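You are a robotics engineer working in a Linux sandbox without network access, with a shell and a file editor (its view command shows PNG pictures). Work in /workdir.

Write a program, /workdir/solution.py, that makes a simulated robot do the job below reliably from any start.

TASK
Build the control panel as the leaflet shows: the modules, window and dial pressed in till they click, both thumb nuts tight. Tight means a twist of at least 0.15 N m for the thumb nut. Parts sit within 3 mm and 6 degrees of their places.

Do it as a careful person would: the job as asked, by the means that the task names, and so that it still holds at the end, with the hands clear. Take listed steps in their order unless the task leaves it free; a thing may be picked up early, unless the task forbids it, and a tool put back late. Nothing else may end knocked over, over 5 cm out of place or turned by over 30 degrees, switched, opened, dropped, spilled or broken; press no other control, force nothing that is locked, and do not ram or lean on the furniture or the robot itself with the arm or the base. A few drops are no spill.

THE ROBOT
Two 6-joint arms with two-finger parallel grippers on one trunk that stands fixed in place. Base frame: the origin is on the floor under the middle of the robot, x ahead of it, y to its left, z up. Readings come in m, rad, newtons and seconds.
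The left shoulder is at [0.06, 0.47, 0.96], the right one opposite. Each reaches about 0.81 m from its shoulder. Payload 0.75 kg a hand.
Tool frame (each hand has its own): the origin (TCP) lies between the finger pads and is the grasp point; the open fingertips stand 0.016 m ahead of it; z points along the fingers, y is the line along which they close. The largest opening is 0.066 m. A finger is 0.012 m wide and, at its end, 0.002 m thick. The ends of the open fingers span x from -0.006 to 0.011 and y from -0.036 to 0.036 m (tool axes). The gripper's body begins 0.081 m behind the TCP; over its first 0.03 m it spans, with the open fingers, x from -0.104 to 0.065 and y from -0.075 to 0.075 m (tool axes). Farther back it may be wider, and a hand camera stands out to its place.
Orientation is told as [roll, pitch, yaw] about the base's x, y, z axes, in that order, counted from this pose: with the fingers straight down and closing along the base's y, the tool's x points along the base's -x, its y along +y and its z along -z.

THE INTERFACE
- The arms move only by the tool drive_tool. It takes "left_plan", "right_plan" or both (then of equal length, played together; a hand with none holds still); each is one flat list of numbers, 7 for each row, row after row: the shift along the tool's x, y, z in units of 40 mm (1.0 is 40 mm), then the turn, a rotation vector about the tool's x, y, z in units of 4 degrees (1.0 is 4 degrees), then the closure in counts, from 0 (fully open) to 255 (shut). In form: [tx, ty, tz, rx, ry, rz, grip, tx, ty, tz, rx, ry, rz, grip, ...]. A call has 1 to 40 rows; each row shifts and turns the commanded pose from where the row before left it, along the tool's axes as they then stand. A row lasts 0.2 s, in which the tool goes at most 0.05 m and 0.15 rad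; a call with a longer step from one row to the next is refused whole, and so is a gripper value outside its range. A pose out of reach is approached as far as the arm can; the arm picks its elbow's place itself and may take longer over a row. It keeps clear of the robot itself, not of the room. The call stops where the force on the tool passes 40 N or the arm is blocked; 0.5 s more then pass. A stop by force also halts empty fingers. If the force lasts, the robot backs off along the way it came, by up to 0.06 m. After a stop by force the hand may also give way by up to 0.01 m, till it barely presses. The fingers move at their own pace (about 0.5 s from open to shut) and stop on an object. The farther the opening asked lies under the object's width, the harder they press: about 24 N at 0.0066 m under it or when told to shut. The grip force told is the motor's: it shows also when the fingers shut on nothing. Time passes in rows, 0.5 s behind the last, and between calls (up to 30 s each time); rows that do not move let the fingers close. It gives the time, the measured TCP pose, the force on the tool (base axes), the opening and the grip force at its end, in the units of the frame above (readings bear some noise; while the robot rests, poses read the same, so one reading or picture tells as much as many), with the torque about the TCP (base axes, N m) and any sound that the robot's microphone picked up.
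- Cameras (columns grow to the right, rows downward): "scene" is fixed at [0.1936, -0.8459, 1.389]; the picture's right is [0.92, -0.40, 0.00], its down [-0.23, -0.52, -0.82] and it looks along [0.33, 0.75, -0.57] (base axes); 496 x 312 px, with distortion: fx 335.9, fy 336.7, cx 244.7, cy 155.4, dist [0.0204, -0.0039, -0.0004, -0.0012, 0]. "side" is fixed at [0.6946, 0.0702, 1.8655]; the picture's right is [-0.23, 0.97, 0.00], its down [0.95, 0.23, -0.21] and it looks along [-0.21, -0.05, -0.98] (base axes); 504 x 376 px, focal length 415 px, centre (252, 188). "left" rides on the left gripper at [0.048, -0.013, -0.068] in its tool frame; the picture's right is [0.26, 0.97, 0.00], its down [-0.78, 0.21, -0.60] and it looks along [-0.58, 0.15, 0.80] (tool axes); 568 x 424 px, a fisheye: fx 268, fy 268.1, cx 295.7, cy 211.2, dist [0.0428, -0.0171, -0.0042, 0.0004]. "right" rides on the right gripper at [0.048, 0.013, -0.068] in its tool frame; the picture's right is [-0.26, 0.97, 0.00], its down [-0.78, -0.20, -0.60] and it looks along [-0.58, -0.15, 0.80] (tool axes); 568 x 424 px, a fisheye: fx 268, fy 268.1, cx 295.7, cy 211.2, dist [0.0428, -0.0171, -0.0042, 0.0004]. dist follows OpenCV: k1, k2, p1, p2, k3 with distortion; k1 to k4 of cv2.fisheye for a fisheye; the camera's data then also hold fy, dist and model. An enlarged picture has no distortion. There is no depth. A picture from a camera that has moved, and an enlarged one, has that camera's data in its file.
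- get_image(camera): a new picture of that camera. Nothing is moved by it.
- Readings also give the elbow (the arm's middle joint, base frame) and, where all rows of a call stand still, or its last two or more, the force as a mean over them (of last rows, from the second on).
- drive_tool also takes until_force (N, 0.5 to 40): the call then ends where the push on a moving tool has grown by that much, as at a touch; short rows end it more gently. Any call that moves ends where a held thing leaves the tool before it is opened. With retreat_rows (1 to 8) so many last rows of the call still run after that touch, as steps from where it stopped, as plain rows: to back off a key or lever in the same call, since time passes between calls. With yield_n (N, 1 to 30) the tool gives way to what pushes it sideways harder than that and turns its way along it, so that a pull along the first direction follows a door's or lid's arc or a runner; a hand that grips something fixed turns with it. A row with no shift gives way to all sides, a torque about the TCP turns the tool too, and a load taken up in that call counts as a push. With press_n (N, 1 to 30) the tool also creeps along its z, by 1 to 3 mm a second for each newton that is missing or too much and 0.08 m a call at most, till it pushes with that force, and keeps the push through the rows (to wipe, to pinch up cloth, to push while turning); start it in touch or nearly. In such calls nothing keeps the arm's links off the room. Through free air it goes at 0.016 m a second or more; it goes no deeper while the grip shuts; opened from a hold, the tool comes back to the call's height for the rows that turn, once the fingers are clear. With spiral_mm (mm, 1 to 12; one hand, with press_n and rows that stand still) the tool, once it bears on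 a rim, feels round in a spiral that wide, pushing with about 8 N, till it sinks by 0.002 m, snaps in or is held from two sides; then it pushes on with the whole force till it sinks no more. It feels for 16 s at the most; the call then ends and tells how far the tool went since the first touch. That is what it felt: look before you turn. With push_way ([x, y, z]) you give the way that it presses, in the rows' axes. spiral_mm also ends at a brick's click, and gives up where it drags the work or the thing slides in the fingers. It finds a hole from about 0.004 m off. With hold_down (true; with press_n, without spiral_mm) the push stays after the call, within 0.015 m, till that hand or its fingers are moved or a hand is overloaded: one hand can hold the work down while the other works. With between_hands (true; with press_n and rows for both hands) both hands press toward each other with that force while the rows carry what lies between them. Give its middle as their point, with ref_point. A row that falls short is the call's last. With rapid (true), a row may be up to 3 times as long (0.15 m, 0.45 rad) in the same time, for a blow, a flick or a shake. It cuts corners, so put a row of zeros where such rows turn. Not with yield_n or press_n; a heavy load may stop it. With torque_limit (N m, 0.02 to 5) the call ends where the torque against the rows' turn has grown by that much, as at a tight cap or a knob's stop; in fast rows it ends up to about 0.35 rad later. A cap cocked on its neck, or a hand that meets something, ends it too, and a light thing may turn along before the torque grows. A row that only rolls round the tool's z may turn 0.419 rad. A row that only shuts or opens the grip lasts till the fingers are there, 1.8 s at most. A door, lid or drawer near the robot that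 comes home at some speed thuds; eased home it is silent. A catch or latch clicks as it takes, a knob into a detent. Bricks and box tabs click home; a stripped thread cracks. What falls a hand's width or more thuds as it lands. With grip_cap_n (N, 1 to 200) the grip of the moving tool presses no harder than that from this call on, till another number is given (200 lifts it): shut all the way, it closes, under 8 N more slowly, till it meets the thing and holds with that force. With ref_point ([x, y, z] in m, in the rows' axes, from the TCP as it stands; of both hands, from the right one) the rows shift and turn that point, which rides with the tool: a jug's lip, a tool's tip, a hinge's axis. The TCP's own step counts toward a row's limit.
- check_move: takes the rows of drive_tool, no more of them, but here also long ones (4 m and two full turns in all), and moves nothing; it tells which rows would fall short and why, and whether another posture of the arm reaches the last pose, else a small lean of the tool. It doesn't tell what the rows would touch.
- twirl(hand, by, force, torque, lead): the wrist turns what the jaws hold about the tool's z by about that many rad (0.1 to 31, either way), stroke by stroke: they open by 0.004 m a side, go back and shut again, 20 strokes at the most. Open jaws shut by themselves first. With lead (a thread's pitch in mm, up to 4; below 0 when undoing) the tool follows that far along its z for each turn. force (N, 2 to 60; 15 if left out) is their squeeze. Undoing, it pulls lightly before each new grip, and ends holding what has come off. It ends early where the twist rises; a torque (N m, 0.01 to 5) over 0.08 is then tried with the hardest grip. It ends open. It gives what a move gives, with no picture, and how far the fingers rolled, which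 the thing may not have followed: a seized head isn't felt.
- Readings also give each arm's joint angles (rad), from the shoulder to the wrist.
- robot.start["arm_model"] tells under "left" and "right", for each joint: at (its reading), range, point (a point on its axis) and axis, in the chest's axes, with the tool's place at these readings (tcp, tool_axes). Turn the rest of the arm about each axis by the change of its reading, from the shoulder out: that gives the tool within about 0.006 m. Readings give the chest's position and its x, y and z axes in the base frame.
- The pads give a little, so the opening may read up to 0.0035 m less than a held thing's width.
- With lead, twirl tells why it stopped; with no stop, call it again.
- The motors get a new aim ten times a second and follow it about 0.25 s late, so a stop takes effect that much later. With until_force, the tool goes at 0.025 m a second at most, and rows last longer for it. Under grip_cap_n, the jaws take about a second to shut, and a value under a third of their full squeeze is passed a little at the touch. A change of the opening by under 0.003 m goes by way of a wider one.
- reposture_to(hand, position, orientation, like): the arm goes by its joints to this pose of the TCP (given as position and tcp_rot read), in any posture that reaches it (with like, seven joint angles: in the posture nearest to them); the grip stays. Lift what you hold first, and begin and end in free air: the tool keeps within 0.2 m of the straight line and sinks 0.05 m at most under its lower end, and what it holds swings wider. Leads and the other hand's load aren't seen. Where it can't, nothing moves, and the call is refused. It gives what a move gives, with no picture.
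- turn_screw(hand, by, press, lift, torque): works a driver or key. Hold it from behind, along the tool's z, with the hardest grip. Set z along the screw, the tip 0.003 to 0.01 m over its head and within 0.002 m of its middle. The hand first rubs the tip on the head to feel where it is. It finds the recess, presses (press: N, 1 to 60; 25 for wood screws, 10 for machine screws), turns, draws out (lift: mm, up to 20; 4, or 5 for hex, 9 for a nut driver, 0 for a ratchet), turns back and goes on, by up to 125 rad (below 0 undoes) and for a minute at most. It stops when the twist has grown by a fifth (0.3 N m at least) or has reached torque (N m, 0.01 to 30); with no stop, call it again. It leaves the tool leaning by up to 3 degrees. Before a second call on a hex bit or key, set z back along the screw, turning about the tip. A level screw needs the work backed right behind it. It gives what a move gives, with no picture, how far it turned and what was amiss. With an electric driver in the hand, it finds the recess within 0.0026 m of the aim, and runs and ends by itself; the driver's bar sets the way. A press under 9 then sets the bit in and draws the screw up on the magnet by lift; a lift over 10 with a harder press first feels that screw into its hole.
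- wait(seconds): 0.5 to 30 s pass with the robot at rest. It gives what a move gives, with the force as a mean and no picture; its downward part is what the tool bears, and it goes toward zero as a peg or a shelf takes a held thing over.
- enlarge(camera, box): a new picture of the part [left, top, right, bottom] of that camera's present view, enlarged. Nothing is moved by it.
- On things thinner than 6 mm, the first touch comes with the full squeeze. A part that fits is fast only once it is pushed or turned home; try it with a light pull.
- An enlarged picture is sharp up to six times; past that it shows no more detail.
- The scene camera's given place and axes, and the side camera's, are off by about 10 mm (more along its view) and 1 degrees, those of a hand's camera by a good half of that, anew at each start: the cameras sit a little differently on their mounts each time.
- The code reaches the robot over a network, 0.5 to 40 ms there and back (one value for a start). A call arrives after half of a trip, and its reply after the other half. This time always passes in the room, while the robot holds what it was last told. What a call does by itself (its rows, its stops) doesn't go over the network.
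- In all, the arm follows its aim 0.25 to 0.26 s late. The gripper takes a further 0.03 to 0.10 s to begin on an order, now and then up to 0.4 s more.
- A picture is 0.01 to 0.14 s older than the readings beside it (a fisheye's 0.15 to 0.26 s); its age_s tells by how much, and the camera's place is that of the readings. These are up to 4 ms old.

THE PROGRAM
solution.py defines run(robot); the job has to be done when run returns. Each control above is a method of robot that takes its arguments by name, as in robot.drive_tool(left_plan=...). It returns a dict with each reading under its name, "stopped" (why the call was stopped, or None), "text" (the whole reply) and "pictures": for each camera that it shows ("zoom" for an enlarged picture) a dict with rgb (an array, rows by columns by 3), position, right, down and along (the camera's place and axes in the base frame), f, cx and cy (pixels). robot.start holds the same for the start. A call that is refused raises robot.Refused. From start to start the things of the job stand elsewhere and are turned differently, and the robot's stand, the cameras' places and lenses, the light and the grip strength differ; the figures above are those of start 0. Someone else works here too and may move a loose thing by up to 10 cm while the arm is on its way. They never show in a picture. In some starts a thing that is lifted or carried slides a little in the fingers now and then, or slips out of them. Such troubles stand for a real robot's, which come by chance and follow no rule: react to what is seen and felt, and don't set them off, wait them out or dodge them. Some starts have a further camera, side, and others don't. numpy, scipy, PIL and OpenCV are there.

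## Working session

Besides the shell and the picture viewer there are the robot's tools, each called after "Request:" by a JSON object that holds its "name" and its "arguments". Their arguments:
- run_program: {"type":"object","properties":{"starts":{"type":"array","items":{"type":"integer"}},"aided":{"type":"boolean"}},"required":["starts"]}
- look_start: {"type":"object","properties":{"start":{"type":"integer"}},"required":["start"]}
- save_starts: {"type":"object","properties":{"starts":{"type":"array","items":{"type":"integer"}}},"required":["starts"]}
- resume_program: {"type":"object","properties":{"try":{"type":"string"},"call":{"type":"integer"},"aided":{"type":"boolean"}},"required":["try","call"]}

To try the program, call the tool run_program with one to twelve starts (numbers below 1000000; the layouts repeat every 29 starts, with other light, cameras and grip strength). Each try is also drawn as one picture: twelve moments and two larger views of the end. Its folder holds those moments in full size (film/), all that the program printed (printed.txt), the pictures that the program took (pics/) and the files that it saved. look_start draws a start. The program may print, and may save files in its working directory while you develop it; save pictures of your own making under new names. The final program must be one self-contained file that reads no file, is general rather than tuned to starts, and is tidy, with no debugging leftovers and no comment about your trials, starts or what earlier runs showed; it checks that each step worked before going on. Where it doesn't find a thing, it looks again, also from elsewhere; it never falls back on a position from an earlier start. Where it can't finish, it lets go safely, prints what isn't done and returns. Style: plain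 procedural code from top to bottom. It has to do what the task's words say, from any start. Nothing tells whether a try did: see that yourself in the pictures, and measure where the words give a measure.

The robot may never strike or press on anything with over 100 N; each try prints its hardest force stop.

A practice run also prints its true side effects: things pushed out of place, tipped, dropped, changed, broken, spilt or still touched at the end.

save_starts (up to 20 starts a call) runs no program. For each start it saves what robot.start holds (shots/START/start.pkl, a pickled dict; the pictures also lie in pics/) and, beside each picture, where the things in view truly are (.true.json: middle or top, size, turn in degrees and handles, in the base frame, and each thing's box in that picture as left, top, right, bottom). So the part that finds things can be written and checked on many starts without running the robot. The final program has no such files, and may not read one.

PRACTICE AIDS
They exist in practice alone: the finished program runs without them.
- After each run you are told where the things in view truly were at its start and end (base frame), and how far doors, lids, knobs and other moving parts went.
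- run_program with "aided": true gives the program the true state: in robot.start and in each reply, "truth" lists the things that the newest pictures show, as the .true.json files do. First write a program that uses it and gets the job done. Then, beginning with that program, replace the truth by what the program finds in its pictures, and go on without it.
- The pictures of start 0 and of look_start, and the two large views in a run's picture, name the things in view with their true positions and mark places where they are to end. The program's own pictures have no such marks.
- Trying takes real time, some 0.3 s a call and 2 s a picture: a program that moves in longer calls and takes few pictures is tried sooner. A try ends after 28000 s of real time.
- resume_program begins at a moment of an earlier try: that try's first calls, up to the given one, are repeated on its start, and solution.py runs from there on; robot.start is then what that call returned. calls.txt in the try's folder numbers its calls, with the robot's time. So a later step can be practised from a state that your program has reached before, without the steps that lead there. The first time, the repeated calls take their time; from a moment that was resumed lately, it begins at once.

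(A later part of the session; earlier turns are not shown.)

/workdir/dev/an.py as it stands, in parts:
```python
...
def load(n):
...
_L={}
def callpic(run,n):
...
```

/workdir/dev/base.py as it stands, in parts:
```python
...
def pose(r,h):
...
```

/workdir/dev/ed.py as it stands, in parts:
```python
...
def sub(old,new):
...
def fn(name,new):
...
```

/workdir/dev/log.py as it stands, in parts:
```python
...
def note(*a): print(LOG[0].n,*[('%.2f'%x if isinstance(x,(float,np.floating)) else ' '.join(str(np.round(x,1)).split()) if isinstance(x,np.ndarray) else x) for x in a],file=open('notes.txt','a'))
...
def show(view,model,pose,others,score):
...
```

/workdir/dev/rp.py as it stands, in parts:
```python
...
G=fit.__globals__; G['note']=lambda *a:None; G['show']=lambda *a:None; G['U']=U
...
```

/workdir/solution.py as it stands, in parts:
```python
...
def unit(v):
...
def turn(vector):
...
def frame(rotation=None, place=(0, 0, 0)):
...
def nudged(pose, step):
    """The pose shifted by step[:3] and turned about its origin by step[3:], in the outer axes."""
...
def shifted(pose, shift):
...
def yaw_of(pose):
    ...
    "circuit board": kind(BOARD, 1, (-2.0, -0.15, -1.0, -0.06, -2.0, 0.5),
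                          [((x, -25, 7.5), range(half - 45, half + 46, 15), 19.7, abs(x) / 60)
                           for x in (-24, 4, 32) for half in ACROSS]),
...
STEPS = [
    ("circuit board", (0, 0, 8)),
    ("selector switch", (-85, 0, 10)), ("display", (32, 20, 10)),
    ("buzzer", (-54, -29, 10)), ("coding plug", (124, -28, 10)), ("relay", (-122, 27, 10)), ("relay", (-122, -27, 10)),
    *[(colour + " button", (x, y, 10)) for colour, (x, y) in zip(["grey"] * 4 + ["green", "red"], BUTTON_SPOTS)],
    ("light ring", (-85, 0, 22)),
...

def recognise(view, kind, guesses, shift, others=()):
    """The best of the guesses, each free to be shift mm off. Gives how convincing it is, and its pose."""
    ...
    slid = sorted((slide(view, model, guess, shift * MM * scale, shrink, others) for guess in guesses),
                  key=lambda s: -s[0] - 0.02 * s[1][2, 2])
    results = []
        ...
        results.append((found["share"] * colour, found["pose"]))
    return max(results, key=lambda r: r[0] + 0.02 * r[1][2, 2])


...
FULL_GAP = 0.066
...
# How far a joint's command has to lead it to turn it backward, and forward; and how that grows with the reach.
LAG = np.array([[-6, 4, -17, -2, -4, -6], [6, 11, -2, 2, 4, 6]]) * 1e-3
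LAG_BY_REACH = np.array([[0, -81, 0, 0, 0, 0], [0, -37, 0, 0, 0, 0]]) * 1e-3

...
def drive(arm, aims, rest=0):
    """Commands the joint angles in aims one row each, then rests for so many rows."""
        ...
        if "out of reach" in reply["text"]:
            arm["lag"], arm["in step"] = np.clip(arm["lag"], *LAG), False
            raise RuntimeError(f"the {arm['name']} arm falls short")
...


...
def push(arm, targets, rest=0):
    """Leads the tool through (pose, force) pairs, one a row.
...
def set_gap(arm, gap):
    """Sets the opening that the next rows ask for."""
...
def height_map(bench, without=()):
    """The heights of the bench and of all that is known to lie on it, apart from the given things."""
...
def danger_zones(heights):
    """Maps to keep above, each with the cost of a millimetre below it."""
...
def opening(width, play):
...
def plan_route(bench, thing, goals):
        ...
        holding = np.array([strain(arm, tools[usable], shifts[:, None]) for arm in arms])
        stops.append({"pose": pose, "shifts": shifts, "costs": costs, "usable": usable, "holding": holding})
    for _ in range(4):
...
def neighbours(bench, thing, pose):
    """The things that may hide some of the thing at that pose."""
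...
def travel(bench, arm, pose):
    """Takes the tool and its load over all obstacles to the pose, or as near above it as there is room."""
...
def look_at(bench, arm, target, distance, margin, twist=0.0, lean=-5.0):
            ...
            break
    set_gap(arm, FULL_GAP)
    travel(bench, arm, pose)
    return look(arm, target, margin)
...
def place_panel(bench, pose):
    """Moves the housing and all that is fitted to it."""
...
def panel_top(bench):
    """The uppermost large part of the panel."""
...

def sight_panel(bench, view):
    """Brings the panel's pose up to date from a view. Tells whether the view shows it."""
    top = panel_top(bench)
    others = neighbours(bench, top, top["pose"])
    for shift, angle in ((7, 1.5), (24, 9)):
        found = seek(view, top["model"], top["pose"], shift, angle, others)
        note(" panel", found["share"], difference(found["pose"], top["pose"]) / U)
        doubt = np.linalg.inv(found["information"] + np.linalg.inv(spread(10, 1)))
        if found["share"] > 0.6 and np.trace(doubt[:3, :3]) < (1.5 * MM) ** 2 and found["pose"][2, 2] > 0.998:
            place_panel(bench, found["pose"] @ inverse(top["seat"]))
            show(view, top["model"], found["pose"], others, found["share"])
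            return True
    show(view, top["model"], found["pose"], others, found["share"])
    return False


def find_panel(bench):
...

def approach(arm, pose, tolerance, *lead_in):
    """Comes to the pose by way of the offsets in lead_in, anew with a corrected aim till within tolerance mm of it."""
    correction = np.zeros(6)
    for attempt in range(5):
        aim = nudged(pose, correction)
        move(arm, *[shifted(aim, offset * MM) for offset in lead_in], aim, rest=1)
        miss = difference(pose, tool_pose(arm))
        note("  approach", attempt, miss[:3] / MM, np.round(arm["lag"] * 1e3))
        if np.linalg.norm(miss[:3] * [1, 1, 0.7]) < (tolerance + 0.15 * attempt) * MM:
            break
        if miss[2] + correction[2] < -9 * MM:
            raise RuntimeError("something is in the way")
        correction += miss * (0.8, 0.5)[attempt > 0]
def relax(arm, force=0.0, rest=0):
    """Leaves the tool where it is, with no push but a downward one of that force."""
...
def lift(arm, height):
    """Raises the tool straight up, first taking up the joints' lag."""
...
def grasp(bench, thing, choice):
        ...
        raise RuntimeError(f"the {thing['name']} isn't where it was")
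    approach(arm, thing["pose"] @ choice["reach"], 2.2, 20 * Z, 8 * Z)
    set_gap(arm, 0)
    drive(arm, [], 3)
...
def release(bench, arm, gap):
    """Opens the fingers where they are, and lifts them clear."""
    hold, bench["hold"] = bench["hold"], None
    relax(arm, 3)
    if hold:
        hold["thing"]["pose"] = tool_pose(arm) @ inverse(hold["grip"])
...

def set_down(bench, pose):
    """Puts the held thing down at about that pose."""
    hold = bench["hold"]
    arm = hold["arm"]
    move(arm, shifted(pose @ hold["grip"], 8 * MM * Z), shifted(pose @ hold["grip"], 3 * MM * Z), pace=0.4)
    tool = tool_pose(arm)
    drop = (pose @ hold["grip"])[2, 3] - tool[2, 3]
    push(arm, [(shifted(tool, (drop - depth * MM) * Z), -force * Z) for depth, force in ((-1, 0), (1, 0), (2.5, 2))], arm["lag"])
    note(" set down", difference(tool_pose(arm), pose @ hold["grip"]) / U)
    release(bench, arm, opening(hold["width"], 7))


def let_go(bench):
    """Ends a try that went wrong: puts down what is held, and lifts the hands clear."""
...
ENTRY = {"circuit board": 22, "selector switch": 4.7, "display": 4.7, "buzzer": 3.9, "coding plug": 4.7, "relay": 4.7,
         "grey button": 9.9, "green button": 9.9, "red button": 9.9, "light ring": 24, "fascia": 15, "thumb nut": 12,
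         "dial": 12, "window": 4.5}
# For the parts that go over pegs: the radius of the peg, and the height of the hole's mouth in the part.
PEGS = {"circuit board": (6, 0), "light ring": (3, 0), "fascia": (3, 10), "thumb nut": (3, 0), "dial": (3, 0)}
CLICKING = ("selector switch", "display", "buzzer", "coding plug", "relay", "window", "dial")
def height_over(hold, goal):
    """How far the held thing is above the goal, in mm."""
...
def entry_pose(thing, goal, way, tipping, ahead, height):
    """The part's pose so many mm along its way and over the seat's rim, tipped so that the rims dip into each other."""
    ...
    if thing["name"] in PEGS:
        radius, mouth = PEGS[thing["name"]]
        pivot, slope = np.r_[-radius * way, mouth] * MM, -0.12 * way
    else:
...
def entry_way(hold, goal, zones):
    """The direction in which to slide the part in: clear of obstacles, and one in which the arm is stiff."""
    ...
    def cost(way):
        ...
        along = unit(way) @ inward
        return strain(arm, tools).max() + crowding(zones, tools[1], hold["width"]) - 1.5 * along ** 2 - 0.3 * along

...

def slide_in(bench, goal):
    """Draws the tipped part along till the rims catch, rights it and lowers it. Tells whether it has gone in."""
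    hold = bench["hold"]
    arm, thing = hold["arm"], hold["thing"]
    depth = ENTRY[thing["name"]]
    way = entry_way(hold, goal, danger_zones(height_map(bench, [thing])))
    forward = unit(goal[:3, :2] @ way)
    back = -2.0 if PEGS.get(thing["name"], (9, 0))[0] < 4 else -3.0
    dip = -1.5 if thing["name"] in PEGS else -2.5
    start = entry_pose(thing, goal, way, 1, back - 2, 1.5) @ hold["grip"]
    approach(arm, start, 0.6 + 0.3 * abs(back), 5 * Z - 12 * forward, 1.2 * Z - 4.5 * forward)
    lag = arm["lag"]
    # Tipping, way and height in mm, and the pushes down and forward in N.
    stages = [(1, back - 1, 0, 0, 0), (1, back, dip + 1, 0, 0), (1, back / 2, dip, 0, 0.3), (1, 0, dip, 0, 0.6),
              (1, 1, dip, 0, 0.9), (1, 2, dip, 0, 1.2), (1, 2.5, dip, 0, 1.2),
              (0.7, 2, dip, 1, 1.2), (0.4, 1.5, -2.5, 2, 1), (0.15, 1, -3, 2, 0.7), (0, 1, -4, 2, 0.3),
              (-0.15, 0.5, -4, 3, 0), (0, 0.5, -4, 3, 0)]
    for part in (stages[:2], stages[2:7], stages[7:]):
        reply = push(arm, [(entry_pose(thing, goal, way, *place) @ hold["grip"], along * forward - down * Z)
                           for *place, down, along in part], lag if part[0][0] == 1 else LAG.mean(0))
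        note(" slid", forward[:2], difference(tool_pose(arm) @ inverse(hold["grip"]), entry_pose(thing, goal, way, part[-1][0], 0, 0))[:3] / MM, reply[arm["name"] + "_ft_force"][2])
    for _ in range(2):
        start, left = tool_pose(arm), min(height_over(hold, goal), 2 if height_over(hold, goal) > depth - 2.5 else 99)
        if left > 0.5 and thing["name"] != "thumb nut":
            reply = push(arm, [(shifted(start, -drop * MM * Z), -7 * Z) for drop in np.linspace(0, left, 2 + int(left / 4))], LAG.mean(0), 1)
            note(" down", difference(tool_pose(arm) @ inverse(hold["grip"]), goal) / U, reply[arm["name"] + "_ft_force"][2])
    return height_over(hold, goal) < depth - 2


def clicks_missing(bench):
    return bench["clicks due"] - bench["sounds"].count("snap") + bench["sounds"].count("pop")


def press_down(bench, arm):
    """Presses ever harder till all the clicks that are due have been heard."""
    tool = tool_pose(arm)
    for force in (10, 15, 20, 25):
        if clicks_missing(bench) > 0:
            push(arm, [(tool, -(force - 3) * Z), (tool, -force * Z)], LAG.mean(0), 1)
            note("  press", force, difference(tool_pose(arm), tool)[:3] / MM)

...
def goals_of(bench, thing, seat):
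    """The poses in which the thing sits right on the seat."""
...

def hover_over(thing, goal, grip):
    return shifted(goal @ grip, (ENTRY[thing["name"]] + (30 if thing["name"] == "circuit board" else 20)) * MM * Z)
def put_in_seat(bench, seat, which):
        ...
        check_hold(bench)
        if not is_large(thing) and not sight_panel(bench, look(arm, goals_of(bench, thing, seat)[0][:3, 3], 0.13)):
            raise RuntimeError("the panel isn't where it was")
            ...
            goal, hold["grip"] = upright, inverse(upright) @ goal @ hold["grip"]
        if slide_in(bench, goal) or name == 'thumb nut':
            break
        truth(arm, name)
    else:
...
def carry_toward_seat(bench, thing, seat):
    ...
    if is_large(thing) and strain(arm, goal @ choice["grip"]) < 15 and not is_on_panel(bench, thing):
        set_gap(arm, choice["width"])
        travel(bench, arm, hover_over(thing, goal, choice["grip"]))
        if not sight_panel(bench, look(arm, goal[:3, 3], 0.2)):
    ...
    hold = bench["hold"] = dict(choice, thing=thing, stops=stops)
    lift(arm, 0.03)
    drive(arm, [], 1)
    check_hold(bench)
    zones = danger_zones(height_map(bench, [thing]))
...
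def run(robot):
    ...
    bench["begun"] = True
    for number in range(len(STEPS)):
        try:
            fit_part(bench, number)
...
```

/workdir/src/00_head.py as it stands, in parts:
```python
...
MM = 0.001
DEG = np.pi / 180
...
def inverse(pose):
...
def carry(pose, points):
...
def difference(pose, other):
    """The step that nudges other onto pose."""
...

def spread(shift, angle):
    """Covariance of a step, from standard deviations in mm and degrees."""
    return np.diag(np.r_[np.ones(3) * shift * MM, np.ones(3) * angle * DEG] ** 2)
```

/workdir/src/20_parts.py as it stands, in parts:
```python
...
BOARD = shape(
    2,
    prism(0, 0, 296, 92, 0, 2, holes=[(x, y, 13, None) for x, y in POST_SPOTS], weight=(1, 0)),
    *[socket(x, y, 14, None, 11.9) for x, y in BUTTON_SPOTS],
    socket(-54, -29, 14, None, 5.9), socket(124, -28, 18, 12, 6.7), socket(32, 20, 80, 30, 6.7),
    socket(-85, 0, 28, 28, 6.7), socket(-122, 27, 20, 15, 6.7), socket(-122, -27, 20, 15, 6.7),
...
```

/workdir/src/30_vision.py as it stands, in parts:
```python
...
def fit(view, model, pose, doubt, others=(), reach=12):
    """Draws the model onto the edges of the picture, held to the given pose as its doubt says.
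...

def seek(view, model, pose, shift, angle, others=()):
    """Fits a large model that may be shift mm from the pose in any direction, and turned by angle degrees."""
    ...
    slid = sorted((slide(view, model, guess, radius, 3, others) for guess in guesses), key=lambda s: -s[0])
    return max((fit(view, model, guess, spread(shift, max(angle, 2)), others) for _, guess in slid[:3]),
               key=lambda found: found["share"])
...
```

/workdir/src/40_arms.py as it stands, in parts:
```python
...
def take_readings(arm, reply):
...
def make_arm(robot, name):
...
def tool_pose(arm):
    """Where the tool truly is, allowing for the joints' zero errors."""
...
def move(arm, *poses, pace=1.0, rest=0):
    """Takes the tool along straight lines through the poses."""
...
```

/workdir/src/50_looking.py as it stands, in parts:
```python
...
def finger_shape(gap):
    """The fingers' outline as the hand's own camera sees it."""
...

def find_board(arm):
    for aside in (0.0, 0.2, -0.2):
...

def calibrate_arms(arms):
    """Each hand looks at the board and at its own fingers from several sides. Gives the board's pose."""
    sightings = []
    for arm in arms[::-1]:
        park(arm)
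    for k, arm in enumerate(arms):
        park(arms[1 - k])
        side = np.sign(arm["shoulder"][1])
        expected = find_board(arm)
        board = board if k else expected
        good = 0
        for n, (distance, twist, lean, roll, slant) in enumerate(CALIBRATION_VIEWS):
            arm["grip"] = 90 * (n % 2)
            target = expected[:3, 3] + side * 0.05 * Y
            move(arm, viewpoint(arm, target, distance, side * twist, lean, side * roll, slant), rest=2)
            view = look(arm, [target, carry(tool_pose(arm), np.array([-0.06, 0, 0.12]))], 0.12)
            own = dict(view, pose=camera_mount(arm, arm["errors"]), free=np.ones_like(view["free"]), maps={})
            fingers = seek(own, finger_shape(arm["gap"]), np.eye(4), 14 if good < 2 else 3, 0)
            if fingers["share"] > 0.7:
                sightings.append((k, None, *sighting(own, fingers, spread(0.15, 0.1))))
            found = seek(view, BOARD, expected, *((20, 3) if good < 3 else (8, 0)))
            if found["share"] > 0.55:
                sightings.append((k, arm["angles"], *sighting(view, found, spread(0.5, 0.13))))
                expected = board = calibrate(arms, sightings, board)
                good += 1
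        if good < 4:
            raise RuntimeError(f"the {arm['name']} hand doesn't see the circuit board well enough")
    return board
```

View /workdir/tmp/a.png

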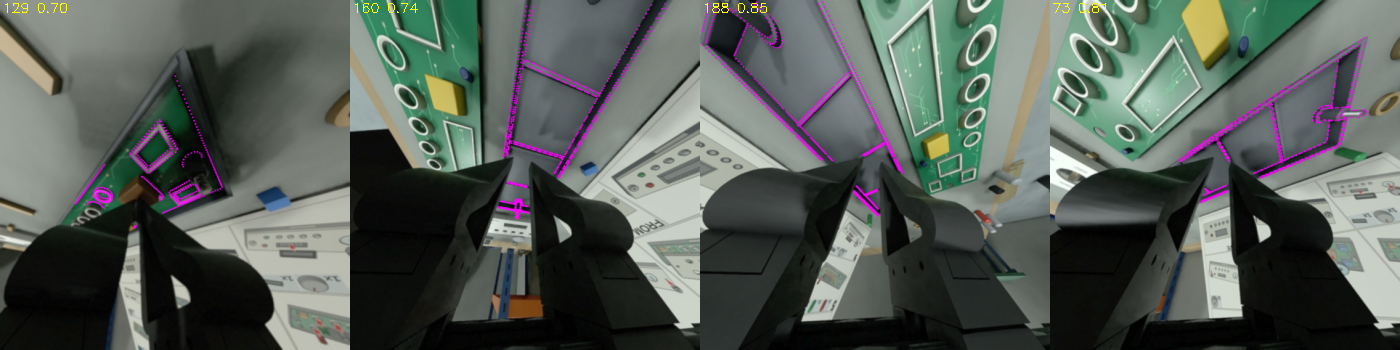

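```bash
cd /workdir/dev; python3 - <<'E'
from ed import *
fn('spread','''def spread(shift, angle):
    """Covariance of a step, from standard deviations in mm and degrees, for all axes or for each."""
    return np.diag(np.r_[np.ones(3) * shift * MM, np.ones(3) * angle * DEG] ** 2)
''')
sub('def seek(view, model, pose, shift, angle, others=()):','def seek(view, model, pose, shift, angle, others=(), tilt=2.0):')
sub('spread(shift, max(angle, 2)), others)','spread(shift, [tilt, tilt, max(angle, tilt)]), others)')
sub('def find_board(arm):','''def sight_fingers(arm, views):
    """Sightings of the fingers in (view, gap) pairs, at the one place that suits all the views best."""
    pairs = [(dict(view, pose=arm["mount"], free=np.ones_like(view["free"]), maps={}), finger_shape(gap)) for view, gap in views]
    guesses = [seek(*pair, np.eye(4), shift, 0, tilt=0.7)["pose"] for pair in pairs for shift in (8, 16)]
    fits = max(([fit(*pair, guess, spread(2, 0.5), reach=6) for pair in pairs] for guess in guesses),
               key=lambda fits: sum(found["share"] for found in fits))
    note(" fingers", np.array([10 * found["share"] for found in fits]))
    return [sighting(view, found, spread(0.15, 0.1)) for (view, _), found in zip(pairs, fits) if found["share"] > 0.7]


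def find_board(arm):''')
fn('calibrate_arms','''def calibrate_arms(arms):
    """Each hand looks at the board and at its own fingers from several sides. Gives the board's pose."""
    sightings = []
    for arm in arms[::-1]:
        park(arm)
    for k, arm in enumerate(arms):
        park(arms[1 - k])
        side = np.sign(arm["shoulder"][1])
        expected = find_board(arm)
        board = board if k else expected
        good, views = 0, []
        for n, (distance, twist, lean, roll, slant) in enumerate(CALIBRATION_VIEWS):
            arm["grip"] = 90 * (n % 2)
            target = expected[:3, 3] + side * 0.05 * Y
            move(arm, viewpoint(arm, target, distance, side * twist, lean, side * roll, slant), rest=2)
            view = look(arm, [target, carry(tool_pose(arm), np.array([-0.06, 0, 0.12]))], 0.12)
            views.append((view, arm["gap"]))
            found = seek(view, BOARD, expected, *((20, 3) if good < 3 else (8, 0)))
            if found["share"] > 0.55:
                sightings.append((k, arm["angles"], *sighting(view, found, spread(0.5, 0.13))))
                expected = board = calibrate(arms, sightings, board)
                good += 1
        fingers = sight_fingers(arm, views)
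        if good < 4 or not fingers:
            raise LookupError(f"the {arm['name']} hand doesn't see the circuit board and its fingers well enough")
        sightings += [(k, None, *seen) for seen in fingers]
        board = calibrate(arms, sightings, board)
    return board
''')
E
cat > t6.py <<'E'
from rp import *
import time
G['note']=lambda *a:print(*a,end=' ')
runs=[(int(d[-len(d.split('/')[-1]):][:3]),int(d.split('start')[1])) for d in sorted(glob.glob('/workdir/runs/01[4-9]_*')+glob.glob('/workdir/runs/020_*'))]
for run in runs[int(sys.argv[1])::2]:
    L=load(run); an._L[run]=L
    for name in('right','left'):
        st=L[0][2]; st['pictures'][name]['rgb']=np.zeros((424,568,3)); a=make_arm(types.SimpleNamespace(start=st),name)
        ns=[n for n,c in enumerate(L) if c[0]=='enlarge' and c[1]['camera']==name]
        k=[i for i in range(1,len(ns)) if ns[i]==ns[i-1]+1][0]; V=[]
        for n in ns[k+1:k+8]:
            p=callpic(run,n); take_readings(a,L[n-1][2]); a['robot']=types.SimpleNamespace(enlarge=lambda **k:{'pictures':{'zoom':p}}); V.append((look(a,[.5,0,.75],.1),a['gap']))
        print(run,name[0],end=''); t=time.time(); S=sight_fingers(a,V); E=np.array([difference(inverse(s[0]),a['mount'])/U for s in S]); print(E.mean(0),'sd',E.std(0).max().round(1),'%.1fs'%(time.time()-t))
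E
(python3 t6.py 0 > ../tmp/o0 & python3 t6.py 1 > ../tmp/o1; wait); cat ../tmp/o0 ../tmp/o1 | sed 's/  */ /g; s/fingers//'
```

```text
(14, 0) r  [9.4 8.8 9.9 8.4 9.2 8.7 8.8] [-0.1 -4.7 0.2 0.4 -0.1 -0. ] sd 0.3 1.7s
(14, 0) l  [9.7 9.3 8.8 8.6 9.6 9.7 9.5] [-3.6 -4.5 -8.9 -0.1 0.1 -0.5] sd 0.2 1.5s
(15, 1) r  [ 9.3 9.6 10. 7.7 9.5 9.5 8.2] [-1. -9. 1.6 0.1 -0.1 0.4] sd 0.2 1.4s
(15, 1) l  [9.8 9.7 9.8 8.8 9.2 9.8 9.4] [ 9.4 -6. -1.7 -0.2 0.2 0. ] sd 0.2 1.3s
(15, 12) r  [ 9.2 9.9 10. 10. 9.9 9.5 8.9] [ 0.9 -5.1 -5.2 0.3 0.4 0.4] sd 0.4 1.2s
(15, 12) l  [9.6 9.6 9.3 9.4 9.2 9.5 9.6] [ 5.7 -2.8 -4.9 0.7 -0.3 0.1] sd 0.2 1.2s
(15, 2) r  [9.8 8.9 9.9 9. 9.3 9.7 8.8] [ 0.1 -1.9 3.3 0.8 -0.1 -0. ] sd 0.2 1.4s
(15, 2) l  [9.6 9.6 9.5 8.9 9.5 9.6 9.1] [ 9.3 -0.4 -10.4 0.3 -0.8 -0.1] sd 0.2 1.3s
(15, 21) r  [ 9.8 9.4 9.9 10. 9.7 8.2 7.7] [ 6.5 4. -3.7 0.3 0.2 0.3] sd 0.3 1.6s
(14, 3) r  [9.5 9. 9.7 9.4 9.5 9.2 9.7] [-2.6 0.7 1.8 0.5 -0.1 -0.1] sd 0.2 1.3s
(14, 3) l  [ 9.2 9.8 10. 9.7 9.5 9.6 8.7] [-0.6 3.7 0.9 0.1 0.5 0. ] sd 0.2 1.7s
(15, 10) r  [9.6 9.2 9.9 8.6 9.4 8.8 7.9] [ 1.2 1.7 -2. -1. -0.7 -0.3] sd 0.3 1.7s
(15, 10) l  [9.8 9.9 9.3 9. 9.5 9.3 9.3] [-8.3 -1.8 4.3 -0.1 -0.1 -0.1] sd 0.2 1.5s
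(15, 16) r  [10. 9.3 9.9 10. 9.5 9. 8. ] [-0.3 -0.1 3.7 -0.3 0.6 -0.1] sd 0.2 1.2s
(15, 16) l  [9.9 9.7 9.4 9.4 9.3 9.9 9.5] [-5.1 0.4 3.9 -0.4 0.7 -0.5] sd 0.2 1.1s
(15, 20) r  [ 9.9 9.6 9.8 10. 9.4 9.5 8.1] [ 1.4 2.7 -0.4 0.3 -0.4 0.3] sd 0.2 1.2s
(15, 20) l  [9.6 9.4 9.7 8.6 9.4 9.8 8.5] [ 0.7 -0.6 -9.2 0.4 0.3 -0.1] sd 0.1 1.2s
(15, 25) r  [9.7 9.4 9.9 9.3 8.6 9.6 9.7] [ 4.6 -0.5 -8.5 -0.8 -0.1 0.1] sd 0.2 1.6s
(15, 25) l  [9.5 9.8 9.8 9.7 9.7 9.5 8.6] [-7.1 1.4 5.6 -0.2 0.6 0.1] sd 0.1 0.8s
(15, 4) r  [9.5 9.6 9.7 8.3 9.5 9.3 8.1] [-4.6 1.2 11.2 -0.6 0.5 0.2] sd 0.2 0.7s
(15, 4) l  [9.8 9.8 9.6 9.1 8.8 9.3 9.1] [ 5.7 1.6 -5.2 0. 0.5 0.8] sd 0.2 0.8sTraceback (most recent call last):
  File "/workdir/dev/t6.py", line 12, in <module>
    p=callpic(run,n); take_readings(a,L[n-1][2]); a['robot']=types.SimpleNamespace(enlarge=lambda **k:{'pictures':{'zoom':p}}); V.append((look(a,[.5,0,.75],.1),a['gap']))
                      ~~~~~~~~~~~~~^^^^^^^^^^^^^
  File "/workdir/src/40_arms.py", line 42, in take_readings
    rotation = Rotation.from_euler("xyz", reply[name + "_tcp_rot"]).as_matrix() @ TOOL_DOWN
                                          ~~~~~^^^^^^^^^^^^^^^^^^^
KeyError: 'left_tcp_rot'
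Traceback (most recent call last):
  File "/workdir/dev/t6.py", line 12, in <module>
    p=callpic(run,n); take_readings(a,L[n-1][2]); a['robot']=types.SimpleNamespace(enlarge=lambda **k:{'pictures':{'zoom':p}}); V.append((look(a,[.5,0,.75],.1),a['gap']))
                      ~~~~~~~~~~~~~^^^^^^^^^^^^^
  File "/workdir/src/40_arms.py", line 42, in take_readings
    rotation = Rotation.from_euler("xyz", reply[name + "_tcp_rot"]).as_matrix() @ TOOL_DOWN
                                          ~~~~~^^^^^^^^^^^^^^^^^^^
KeyError: 'right_tcp_rot'
```

```bash
cd /workdir/dev; sed -i 's/range(1,len(ns)) if ns\[i\]==ns\[i-1\]+1\]\[0\]/range(1,8) if ns[i]==ns[i-1]+1][-1]/; s/^for run in runs.*/for run in [(15,21),(15,7),(15,9),(15,27),(20,13),(20,6),(19,28)]:/' t6.py; python3 t6.py 2>&1 | sed 's/  */ /g; s/fingers//' | tail -15
python3 - <<'E'
from ed import *
sub('[[-6, 4, -17, -2, -4, -6], [6, 11, -2, 2, 4, 6]]','[[-5, 0.5, -17, -2.5, -2.5, -4.5], [5.5, 2, -1, 2, 1.5, 5.5]]')
sub('[[0, -81, 0, 0, 0, 0], [0, -37, 0, 0, 0, 0]]','[[0, -72, 0, 0, 0, 0], [0, -19, 0, 0, 0, 0]]')
sub('''arm["lag"], arm["in step"] = np.clip(arm["lag"], *LAG), False''','''arm["lag"], arm["in step"] = np.clip(arm["lag"], *(LAG + 0.5 * LAG_BY_REACH)), False''')
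sub('range(half - 45, half + 46, 15)','range(half - 15, half + 16, 15)')
sub('''    return max(results, key=lambda r: r[0] + 0.02 * r[1][2, 2])''','''    return max(results, key=lambda r: r[0] + likeliness(r[1]))''')
sub('key=lambda s: -s[0] - 0.02 * s[1][2, 2])','key=lambda s: -s[0] - likeliness(s[1]))')
sub('def recognise(view','''def likeliness(pose):
    """A little for standing upright, and much against standing on its head."""
    return 0.02 * pose[2, 2] - 0.15 * (pose[2, 2] < -0.8)


def recognise(view''')
sub('''        stops.append({"pose": pose, "shifts": shifts, "costs": costs, "usable": usable, "holding": holding})''',
'''        if len(usable):
            stops.append({"pose": pose, "shifts": shifts, "costs": costs, "usable": usable, "holding": holding})''')
fn('sight_panel','''def sight_panel(bench, view):
    """Brings the panel's pose up to date from a view. Tells whether the view shows it."""
    top = panel_top(bench)
    others = neighbours(bench, top, top["pose"])
    level = frame(turn(Z * yaw_of(top["pose"])), top["pose"][:3, 3])
    for shift, angle, needed in ((7, 1.5, 0.75), (24, 9, 0.55)):
        found = seek(view, top["model"], level, shift, angle, others, 0.3)
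        note(" panel", found["share"], difference(found["pose"], level) / U)
        doubt = np.linalg.inv(found["information"] + np.linalg.inv(spread(10, [0.3, 0.3, 1])))
        if found["share"] > needed and np.trace(doubt[:3, :3]) < (1.5 * MM) ** 2 and found["pose"][2, 2] > 0.999:
            place_panel(bench, found["pose"] @ inverse(top["seat"]))
            show(view, top["model"], found["pose"], others, found["share"])
            return True
    show(view, top["model"], found["pose"], others, found["share"])
    return False
''')
fn('approach','''def approach(arm, pose, tolerance, *lead_in):
    """Comes to the pose by way of the offsets in lead_in, and corrects its aim till it is within tolerance mm."""
    move(arm, *[shifted(pose, offset * MM) for offset in lead_in], pose, pace=0.4, rest=1)
    for _ in range(3):
        miss = difference(pose, tool_pose(arm))
        note("  approach", miss[:3] / MM, np.round(arm["lag"] * 1e3))
        if np.linalg.norm(miss[:3]) < tolerance * MM:
            return
        move(arm, nudged(pose, 0.3 * miss))
    if np.linalg.norm(difference(pose, tool_pose(arm))[:3]) > 4 * MM:
        raise RuntimeError("something is in the way")
''')
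fn('relax','''def relax(arm, rest=0):
    """Leaves the tool where it is, with no push."""
    push(arm, [(tool_pose(arm), -0.5 * Z)], rest)
''')
fn('lift','''def lift(arm, height, rest=0):
    pose = tool_pose(arm)
    move(arm, shifted(pose, 2 * MM * Z), shifted(pose, 0.3 * height * Z), shifted(pose, height * Z), pace=0.4, rest=rest)
''')
sub('    relax(arm, 3)\n','    relax(arm)\n')
sub('''    approach(arm, thing["pose"] @ choice["reach"], 2.2, 20 * Z, 8 * Z)
''','''    approach(arm, thing["pose"] @ choice["reach"], 1.8, 25 * Z)
''')
fn('set_down','''def set_down(bench, pose):
    """Puts the held thing down at about that pose."""
    hold = bench["hold"]
    arm, tool = hold["arm"], pose @ hold["grip"]
    move(arm, shifted(tool, 8 * MM * Z), shifted(tool, 4 * MM * Z), shifted(tool, -MM * Z), pace=0.15, rest=1)
    for _ in range(3):
        before = tool_pose(arm)
        move(arm, shifted(before, -3 * MM * Z))
        if before[2, 3] - tool_pose(arm)[2, 3] < 1.2 * MM:
            break
    note(" set down", difference(tool_pose(arm), tool) / U)
    release(bench, arm, opening(hold["width"], 7))
''')
sub('''# For the parts that go over pegs: the radius of the peg, and the height of the hole's mouth in the part.
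PEGS = {"circuit board": (6, 0), "light ring": (3, 0), "fascia": (3, 10), "thumb nut": (3, 0), "dial": (3, 0)}''',
'''# For the parts that go over pegs: the radius of the peg, the height of the hole's mouth in the part, and its tipping.
PEGS = {"circuit board": (6, 0, 0.27), "light ring": (3, 0, 0.15), "fascia": (3, 10, 0.12), "thumb nut": (3, 0, 0.15),
        "dial": (3, 0, 0.15)}''')
sub('''        radius, mouth = PEGS[thing["name"]]
        pivot, slope = np.r_[-radius * way, mouth] * MM, -0.12 * way''','''        radius, mouth, angle = PEGS[thing["name"]]
        pivot, slope = np.r_[-radius * way, mouth] * MM, -angle * way''')
sub('''- 1.5 * along ** 2 - 0.3 * along''','''- 1.5 * along ** 2''')
fn('slide_in','''def slide_in(bench, goal):
    """Draws the tipped part along till the rims catch, and rights it."""
    hold = bench["hold"]
    arm, thing = hold["arm"], hold["thing"]
    way = entry_way(hold, goal, danger_zones(height_map(bench, [thing])))
    forward = unit(goal[:3, :2] @ way)

    def tool_at(*place):
        return entry_pose(thing, goal, way, *place) @ hold["grip"]

    back, dip = (-3, -2) if thing["name"] in PEGS else (-4, -3)
    if thing["name"] == "circuit board":
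        back, dip = -5, -4.5
        approach(arm, tool_at(1, 0, 18), 1.5)
        move(arm, tool_at(1, 0, 7), tool_at(1, back, 2), pace=0.1)
    else:
        approach(arm, tool_at(1, back - 1, 4), 2, 8 * Z)
    # Tipping, way and height in mm, and the pushes down and forward in N.
    drawing = [(1, back, 0, 0, 0), *[(1, ahead, dip, 0, 0.5) for ahead in np.linspace(back, 3.5, 6)]]
    righting = [(tipping, 3.5, min(dip, -3), 1, 1) for tipping in (0.8, 0.6, 0.4, 0.2, 0, -0.12)] + [(0, 3, -4, 1, 0)]
    for stages in (drawing[:2], drawing[2:], righting):
        reply = push(arm, [(tool_at(*place), along * forward - down * Z) for *place, down, along in stages])
        note(" slid", forward[:2], difference(tool_pose(arm) @ inverse(hold["grip"]), entry_pose(thing, goal, way, stages[-1][0], 0, 0))[:3] / MM, reply[arm["name"] + "_ft_force"][2])


def lower(bench, goal, enough):
    """Lowers the part to the goal, circling where it is held up. Tells whether it has got within enough mm of it."""
    hold = bench["hold"]
    arm, radius = hold["arm"], 0
    while radius < 4 and not (hold["thing"]["name"] in CLICKING and clicks_missing(bench) <= 0):
        start, height = tool_pose(arm), height_over(hold, goal)
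        angles = np.linspace(0, 2 * np.pi, 11 if radius else 1)
        drop = np.clip(height + 1, 2.5, 3 if radius else 6)
        shifts = [*np.c_[radius * np.cos(angles), radius * np.sin(angles), 0 * angles - drop / 2], -drop * Z]
        reply = push(arm, [(shifted(start, shift * MM), 0.5 * unit(shift * [1, 1, 0]) - 2 * Z) for shift in shifts], 1)
        note(" down", radius, difference(tool_pose(arm) @ inverse(hold["grip"]), goal) / U, reply[arm["name"] + "_ft_force"][2])
        sunk = height - height_over(hold, goal)
        if height - sunk < enough and (sunk < drop - 1 or height - sunk < 0.5):
            break
        radius = radius + 1.2 if sunk < 1 else 0
    return radius < 4
''')
sub('''push(arm, [(tool, -(force - 3) * Z), (tool, -force * Z)], LAG.mean(0), 1)''','''push(arm, [(tool, -(force - 3) * Z), (tool, -force * Z)], 1)''')
fn('hover_over','''def hover_over(thing, goal, grip, height=32):
    """The tool's pose so many mm over the seat's entry, drawn back till the camera sees the seat past the part."""
    tool = goal @ grip
    return shifted(tool, ((ENTRY[thing["name"]] + height) * Z - 0.4 * height * unit(tool[:3, 0] * [1, 1, 0])) * MM)
''')
sub('''look(arm, goals_of(bench, thing, seat)[0][:3, 3], 0.13)''','''look(arm, goals_of(bench, thing, seat)[0][:3, 3], 0.11)''')
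sub('''        if slide_in(bench, goal) or name == 'thumb nut':
            break
''','''        slide_in(bench, goal)
        if name == 'thumb nut' or lower(bench, goal, 3.5 if name == "fascia" else ENTRY[name] / 2):
            break
''')
sub('''        set_gap(arm, choice["width"])
        travel(bench, arm, hover_over(thing, goal, choice["grip"]))''','''        set_gap(arm, FULL_GAP)
        travel(bench, arm, hover_over(thing, goal, choice["grip"], 110))''')
sub('''    lift(arm, 0.03)
    drive(arm, [], 1)
''','''    lift(arm, 0.03, 2)
''')
sub('''    for number in range(len(STEPS)):
''','''    for number in ONLY:
''')
E
cd ..; cat > build.sh <<'E'
cd /workdir; cat src/*.py dev/log.py > solution.py; echo "ONLY=${1:-range(19)}" >> solution.py; python3 -c "import solution"; python3 dev/lint.py
E
sh build.sh "[0,1,13,14,15,16,17,18]"; grep -n "LAG.mean" src/*
```

```text
(15, 21) r  [ 9.8 9.4 9.9 10. 9.7 8.2 7.7] [ 6.5 4. -3.7 0.3 0.2 0.3] sd 0.3 0.5s
(15, 21) l  [9.7 9.9 9.6 9.7 9.4 9.8 8.4] [-2.4 -2.1 -2.1 0. -0.4 -0.4] sd 0.3 0.5s
(15, 7) r  [9.6 8.9 9.9 8.5 9.4 9.1 8.5] [ 3.6 -9. 3.9 0.1 -0.4 0.8] sd 0.1 0.5s
(15, 7) l  [9.8 9.8 9.9 9.6 8.6 9.7 9.7] [-6. 2.4 -6.3 0.6 -0.7 0.3] sd 0.2 0.5s
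Traceback (most recent call last):
 File "/workdir/dev/t6.py", line 10, in <module>
 k=[i for i in range(1,8) if ns[i]==ns[i-1]+1][-1]; V=[]
 ~~^^^
IndexError: list index out of range
```

```bash
cd /workdir/dev; sed -i 's/^for run in \[.*/for run in [(15,27),(20,13),(20,6),(19,28)]:/' t6.py; python3 t6.py 2>&1 | sed 's/  */ /g; s/fingers//' | tail -8
```

```text
(20, 13) l  [9.8 9.7 9.8 9.6 9.2 9.6 9.2] [ 1.2 -5.1 2.3 0.7 -0.5 0.3] sd 0.3 0.5s
(20, 6) r  [ 9.8 9. 9.9 10. 9.5 8.9 8.7] [ 4.2 -2.2 2.2 -0.2 -0.4 -0.5] sd 0.3 0.5s
(20, 6) l  [9.7 9.8 9.9 9.7 9.1 9.3 9. ] [ 0.6 -1.5 3.7 0.7 0.4 0.9] sd 0.2 0.5s
Traceback (most recent call last):
 File "/workdir/dev/t6.py", line 10, in <module>
 k=[i for i in range(1,8) if ns[i]==ns[i-1]+1][-1]; V=[]
 ~~^^^
IndexError: list index out of range
```

Request:
{"name": "run_program", "arguments": {"starts": [3,6,13], "aided": true}}

```text
start 3: the program ran to its end; ended at 965 s after 535 calls; force stops 0; side effects: none; picture: runs/023_start3/film.png
truly, at the start (base frame, m): panel housing middle [0.527, 0.202, 0.771], turned -90.0 degrees; circuit board middle [0.392, 0.206, 0.767], turned -90.0 degrees; grey push button middle [0.313, 0.589, 0.764], turned -159.0 degrees; grey push button middle [0.306, 0.548, 0.764], turned -28.0 degrees; grey push button middle [0.31, 0.372, 0.764], turned 176.0 degrees; grey push button middle [0.55, 0.624, 0.764], turned -59.0 degrees; green push button middle [0.606, 0.376, 0.764], turned -121.0 degrees; red push button middle [0.334, 0.509, 0.764], turned -179.0 degrees; light ring middle [0.575, 0.539, 0.754], turned -87.0 degrees; fascia middle [0.494, -0.046, 0.764], turned 0.0 degrees; display module middle [0.429, 0.621, 0.758], turned 82.0 degrees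; selector switch middle [0.398, 0.525, 0.767], turned 101.0 degrees; relay middle [0.617, 0.201, 0.757], turned 49.0 degrees; relay middle [0.545, 0.435, 0.757], turned -136.0 degrees; coding plug middle [0.454, 0.402, 0.757], turned 165.0 degrees; buzzer middle [0.311, 0.416, 0.756], turned 149.0 degrees
truly, at the end (base frame, m): panel housing middle [0.511, 0.213, 0.771], turned -87.0 degrees; circuit board middle [0.511, 0.213, 0.766], turned -87.0 degrees; grey push button middle [0.313, 0.589, 0.764], turned -159.0 degrees; grey push button middle [0.306, 0.548, 0.764], turned -28.0 degrees; grey push button middle [0.31, 0.372, 0.764], turned 176.0 degrees; grey push button middle [0.55, 0.624, 0.764], turned -59.0 degrees; green push button middle [0.606, 0.376, 0.764], turned -121.0 degrees; red push button middle [0.334, 0.509, 0.764], turned -179.0 degrees; light ring middle [0.507, 0.298, 0.776], turned -169.0 degrees; fascia middle [0.511, 0.213, 0.775], turned -87.0 degrees; display module middle [0.429, 0.621, 0.758], turned 82.0 degrees; selector switch middle [0.507, 0.297, 0.777], turned 93.0 degrees; relay middle [0.617, 0.201, 0.757], turned 49.0 degrees; relay middle [0.545, 0.435, 0.757], turned -136.0 degrees; coding plug middle [0.454, 0.402, 0.757], turned 165.0 degrees; buzzer middle [0.311, 0.416, 0.756], turned 149.0 degrees

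start 6: the program crashed; ended at 557 s after 329 calls; force stops 0; side effects: panel dial is still touched; picture: runs/023_start6/film.png
truly, at the start (base frame, m): panel housing middle [0.498, -0.048, 0.771], turned -91.0 degrees; circuit board middle [0.363, -0.04, 0.767], turned -91.0 degrees; grey push button middle [0.394, 0.168, 0.764], turned 55.0 degrees; grey push button middle [0.293, 0.217, 0.764], turned -4.0 degrees; grey push button middle [0.358, 0.24, 0.764], turned 148.0 degrees; grey push button middle [0.518, 0.255, 0.764], turned -64.0 degrees; green push button middle [0.499, 0.166, 0.764], turned 119.0 degrees; red push button middle [0.367, 0.271, 0.764], turned -85.0 degrees; light ring middle [0.562, 0.311, 0.754], turned 27.0 degrees; fascia middle [0.421, -0.313, 0.76], turned -1.0 degrees; display module middle [0.364, 0.316, 0.758], turned 6.0 degrees; selector switch middle [0.476, 0.373, 0.767], turned 96.0 degrees; relay middle [0.404, 0.398, 0.757], turned -32.0 degrees; relay middle [0.598, 0.123, 0.757], turned -172.0 degrees; coding plug middle [0.294, 0.361, 0.757], turned -22.0 degrees; buzzer middle [0.369, 0.382, 0.756], turned -101.0 degrees
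truly, at the end (base frame, m): panel housing middle [0.49, -0.049, 0.771], turned -89.0 degrees; circuit board middle [0.49, -0.048, 0.766], turned -89.0 degrees; grey push button middle [0.394, 0.168, 0.764], turned 55.0 degrees; grey push button middle [0.293, 0.217, 0.764], turned -4.0 degrees; grey push button middle [0.358, 0.24, 0.764], turned 148.0 degrees; grey push button middle [0.518, 0.255, 0.764], turned -64.0 degrees; green push button middle [0.499, 0.166, 0.764], turned 119.0 degrees; red push button middle [0.367, 0.271, 0.764], turned -85.0 degrees; light ring middle [0.488, 0.037, 0.776], turned -16.0 degrees; fascia middle [0.49, -0.049, 0.775], turned -89.0 degrees; display module middle [0.364, 0.316, 0.758], turned 6.0 degrees; selector switch middle [0.488, 0.037, 0.777], turned 1.0 degrees; relay middle [0.404, 0.398, 0.757], turned -32.0 degrees; relay middle [0.598, 0.123, 0.757], turned -172.0 degrees; coding plug middle [0.294, 0.361, 0.757], turned -22.0 degrees; buzzer middle [0.369, 0.382, 0.756], turned -101.0 degrees
Traceback (most recent call last):
  File "solution.py", line 1925, in fit_part
    carry_toward_seat(bench, thing, seat)
    ~~~~~~~~~~~~~~~~~^^^^^^^^^^^^^^^^^^^^
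  File "solution.py", line 1823, in carry_toward_seat
    check_hold(bench)
    ~~~~~~~~~~^^^^^^^
  File "solution.py", line 1599, in check_hold
    raise RuntimeError(f"the {thing['name']} can't be made out between the fingers")
RuntimeError: the dial can't be made out between the fingers

During handling of the above exception, another exception occurred:

Traceback (most recent call last):
  File "solution.py", line 1627, in let_go
    travel(bench, arm, shifted(pose @ hold["grip"], 0.02 * Z))
    ~~~~~~^^^^^^^^^^^^^^^^^^^^^^^^^^^^^^^^^^^^^^^^^^^^^^^^^^^^
  File "solution.py", line 1263, in travel
    move(arm, *over, pose, rest=2)
    ~~~~^^^^^^^^^^^^^^^^^^^^^^^^^^
  File "solution.py", line 805, in move
    push(arm, [(pose, np.zeros(3)) for start, end in legs for pose in between(arm, start, end, pace)], rest)
    ~~~~^^^^^^^^^^^^^^^^^^^^^^^^^^^^^^^^^^^^^^^^^^^^^^^^^^^^^^^^^^^^^^^^^^^^^^^^^^^^^^^^^^^^^^^^^^^^^^^^^^^^
  File "solution.py", line 799, in push
    return drive(arm, aims, rest)
  File "solution.py", line 748, in drive
    raise RuntimeError(f"the {arm['name']} arm falls short")
RuntimeError: the right arm falls short

During handling of the above exception, another exception occurred:

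Traceback (most recent call last):
  File "solution.py", line 1941, in run
    fit_part(bench, number)
    ~~~~~~~~^^^^^^^^^^^^^^^
  File "solution.py", line 1928, in fit_part
    let_go(bench)
    ~~~~~~^^^^^^^
  File "solution.py", line 1633, in let_go
    release(bench, arm, opening(hold["width"], 5))
    ~~~~~~~^^^^^^^^^^^^^^^^^^^^^^^^^^^^^^^^^^^^^^^
  File "solution.py", line 1572, in release
    relax(arm)
    ~~~~~^^^^^
  File "solution.py", line 1535, in relax
    push(arm, [(tool_pose(arm), -0.5 * Z)], rest)
    ~~~~^^^^^^^^^^^^^^^^^^^^^^^^^^^^^^^^^^^^^^^^^
  File "solution.py", line 799, in push
    return drive(arm, aims, rest)
  File "solution.py", line 748, in drive
    raise RuntimeError(f"the {arm['name']} arm falls short")
RuntimeError: the right arm falls short

start 13: the program ran to its end; ended at 719 s after 421 calls; force stops 0; side effects: none; picture: runs/023_start13/film.png
truly, at the start (base frame, m): panel housing middle [0.507, -0.106, 0.771], turned -89.0 degrees; circuit board middle [0.372, -0.102, 0.767], turned -89.0 degrees; grey push button middle [0.405, 0.162, 0.764], turned 79.0 degrees; grey push button middle [0.33, 0.315, 0.764], turned 174.0 degrees; grey push button middle [0.462, 0.387, 0.755], turned 25.0 degrees; grey push button middle [0.325, 0.283, 0.764], turned 75.0 degrees; green push button middle [0.291, 0.115, 0.764], turned 76.0 degrees; red push button middle [0.586, 0.028, 0.764], turned -105.0 degrees; light ring middle [0.531, 0.26, 0.754], turned -22.0 degrees; fascia middle [0.475, -0.354, 0.764], turned 1.0 degrees; display module middle [0.423, 0.319, 0.758], turned 7.0 degrees; selector switch middle [0.409, 0.216, 0.767], turned -135.0 degrees; relay middle [0.593, 0.172, 0.757],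 turned -48.0 degrees; relay middle [0.309, 0.167, 0.757], turned -119.0 degrees; coding plug middle [0.582, 0.305, 0.757], turned -64.0 degrees; buzzer middle [0.592, 0.122, 0.756], turned 48.0 degrees
truly, at the end (base frame, m): panel housing middle [0.492, -0.075, 0.771], turned -86.0 degrees; circuit board middle [0.486, -0.075, 0.785], turned -86.0 degrees; grey push button middle [0.405, 0.162, 0.764], turned 79.0 degrees; grey push button middle [0.33, 0.315, 0.764], turned 174.0 degrees; grey push button middle [0.462, 0.387, 0.755], turned 25.0 degrees; grey push button middle [0.325, 0.283, 0.764], turned 75.0 degrees; green push button middle [0.291, 0.115, 0.764], turned 76.0 degrees; red push button middle [0.586, 0.028, 0.764], turned -105.0 degrees; light ring middle [0.342, -0.099, 0.754], turned 85.0 degrees; fascia middle [0.475, -0.354, 0.764], turned 1.0 degrees; display module middle [0.423, 0.319, 0.758], turned 7.0 degrees; selector switch middle [0.375, 0.084, 0.767], turned -175.0 degrees; relay middle [0.593, 0.172, 0.757], turned -48.0 degrees; relay middle [0.309, 0.167, 0.757], turned -119.0 degrees; coding plug middle [0.582, 0.305, 0.757], turned -64.0 degrees; buzzer middle [0.592, 0.122, 0.756], turned 48.0 degrees
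```

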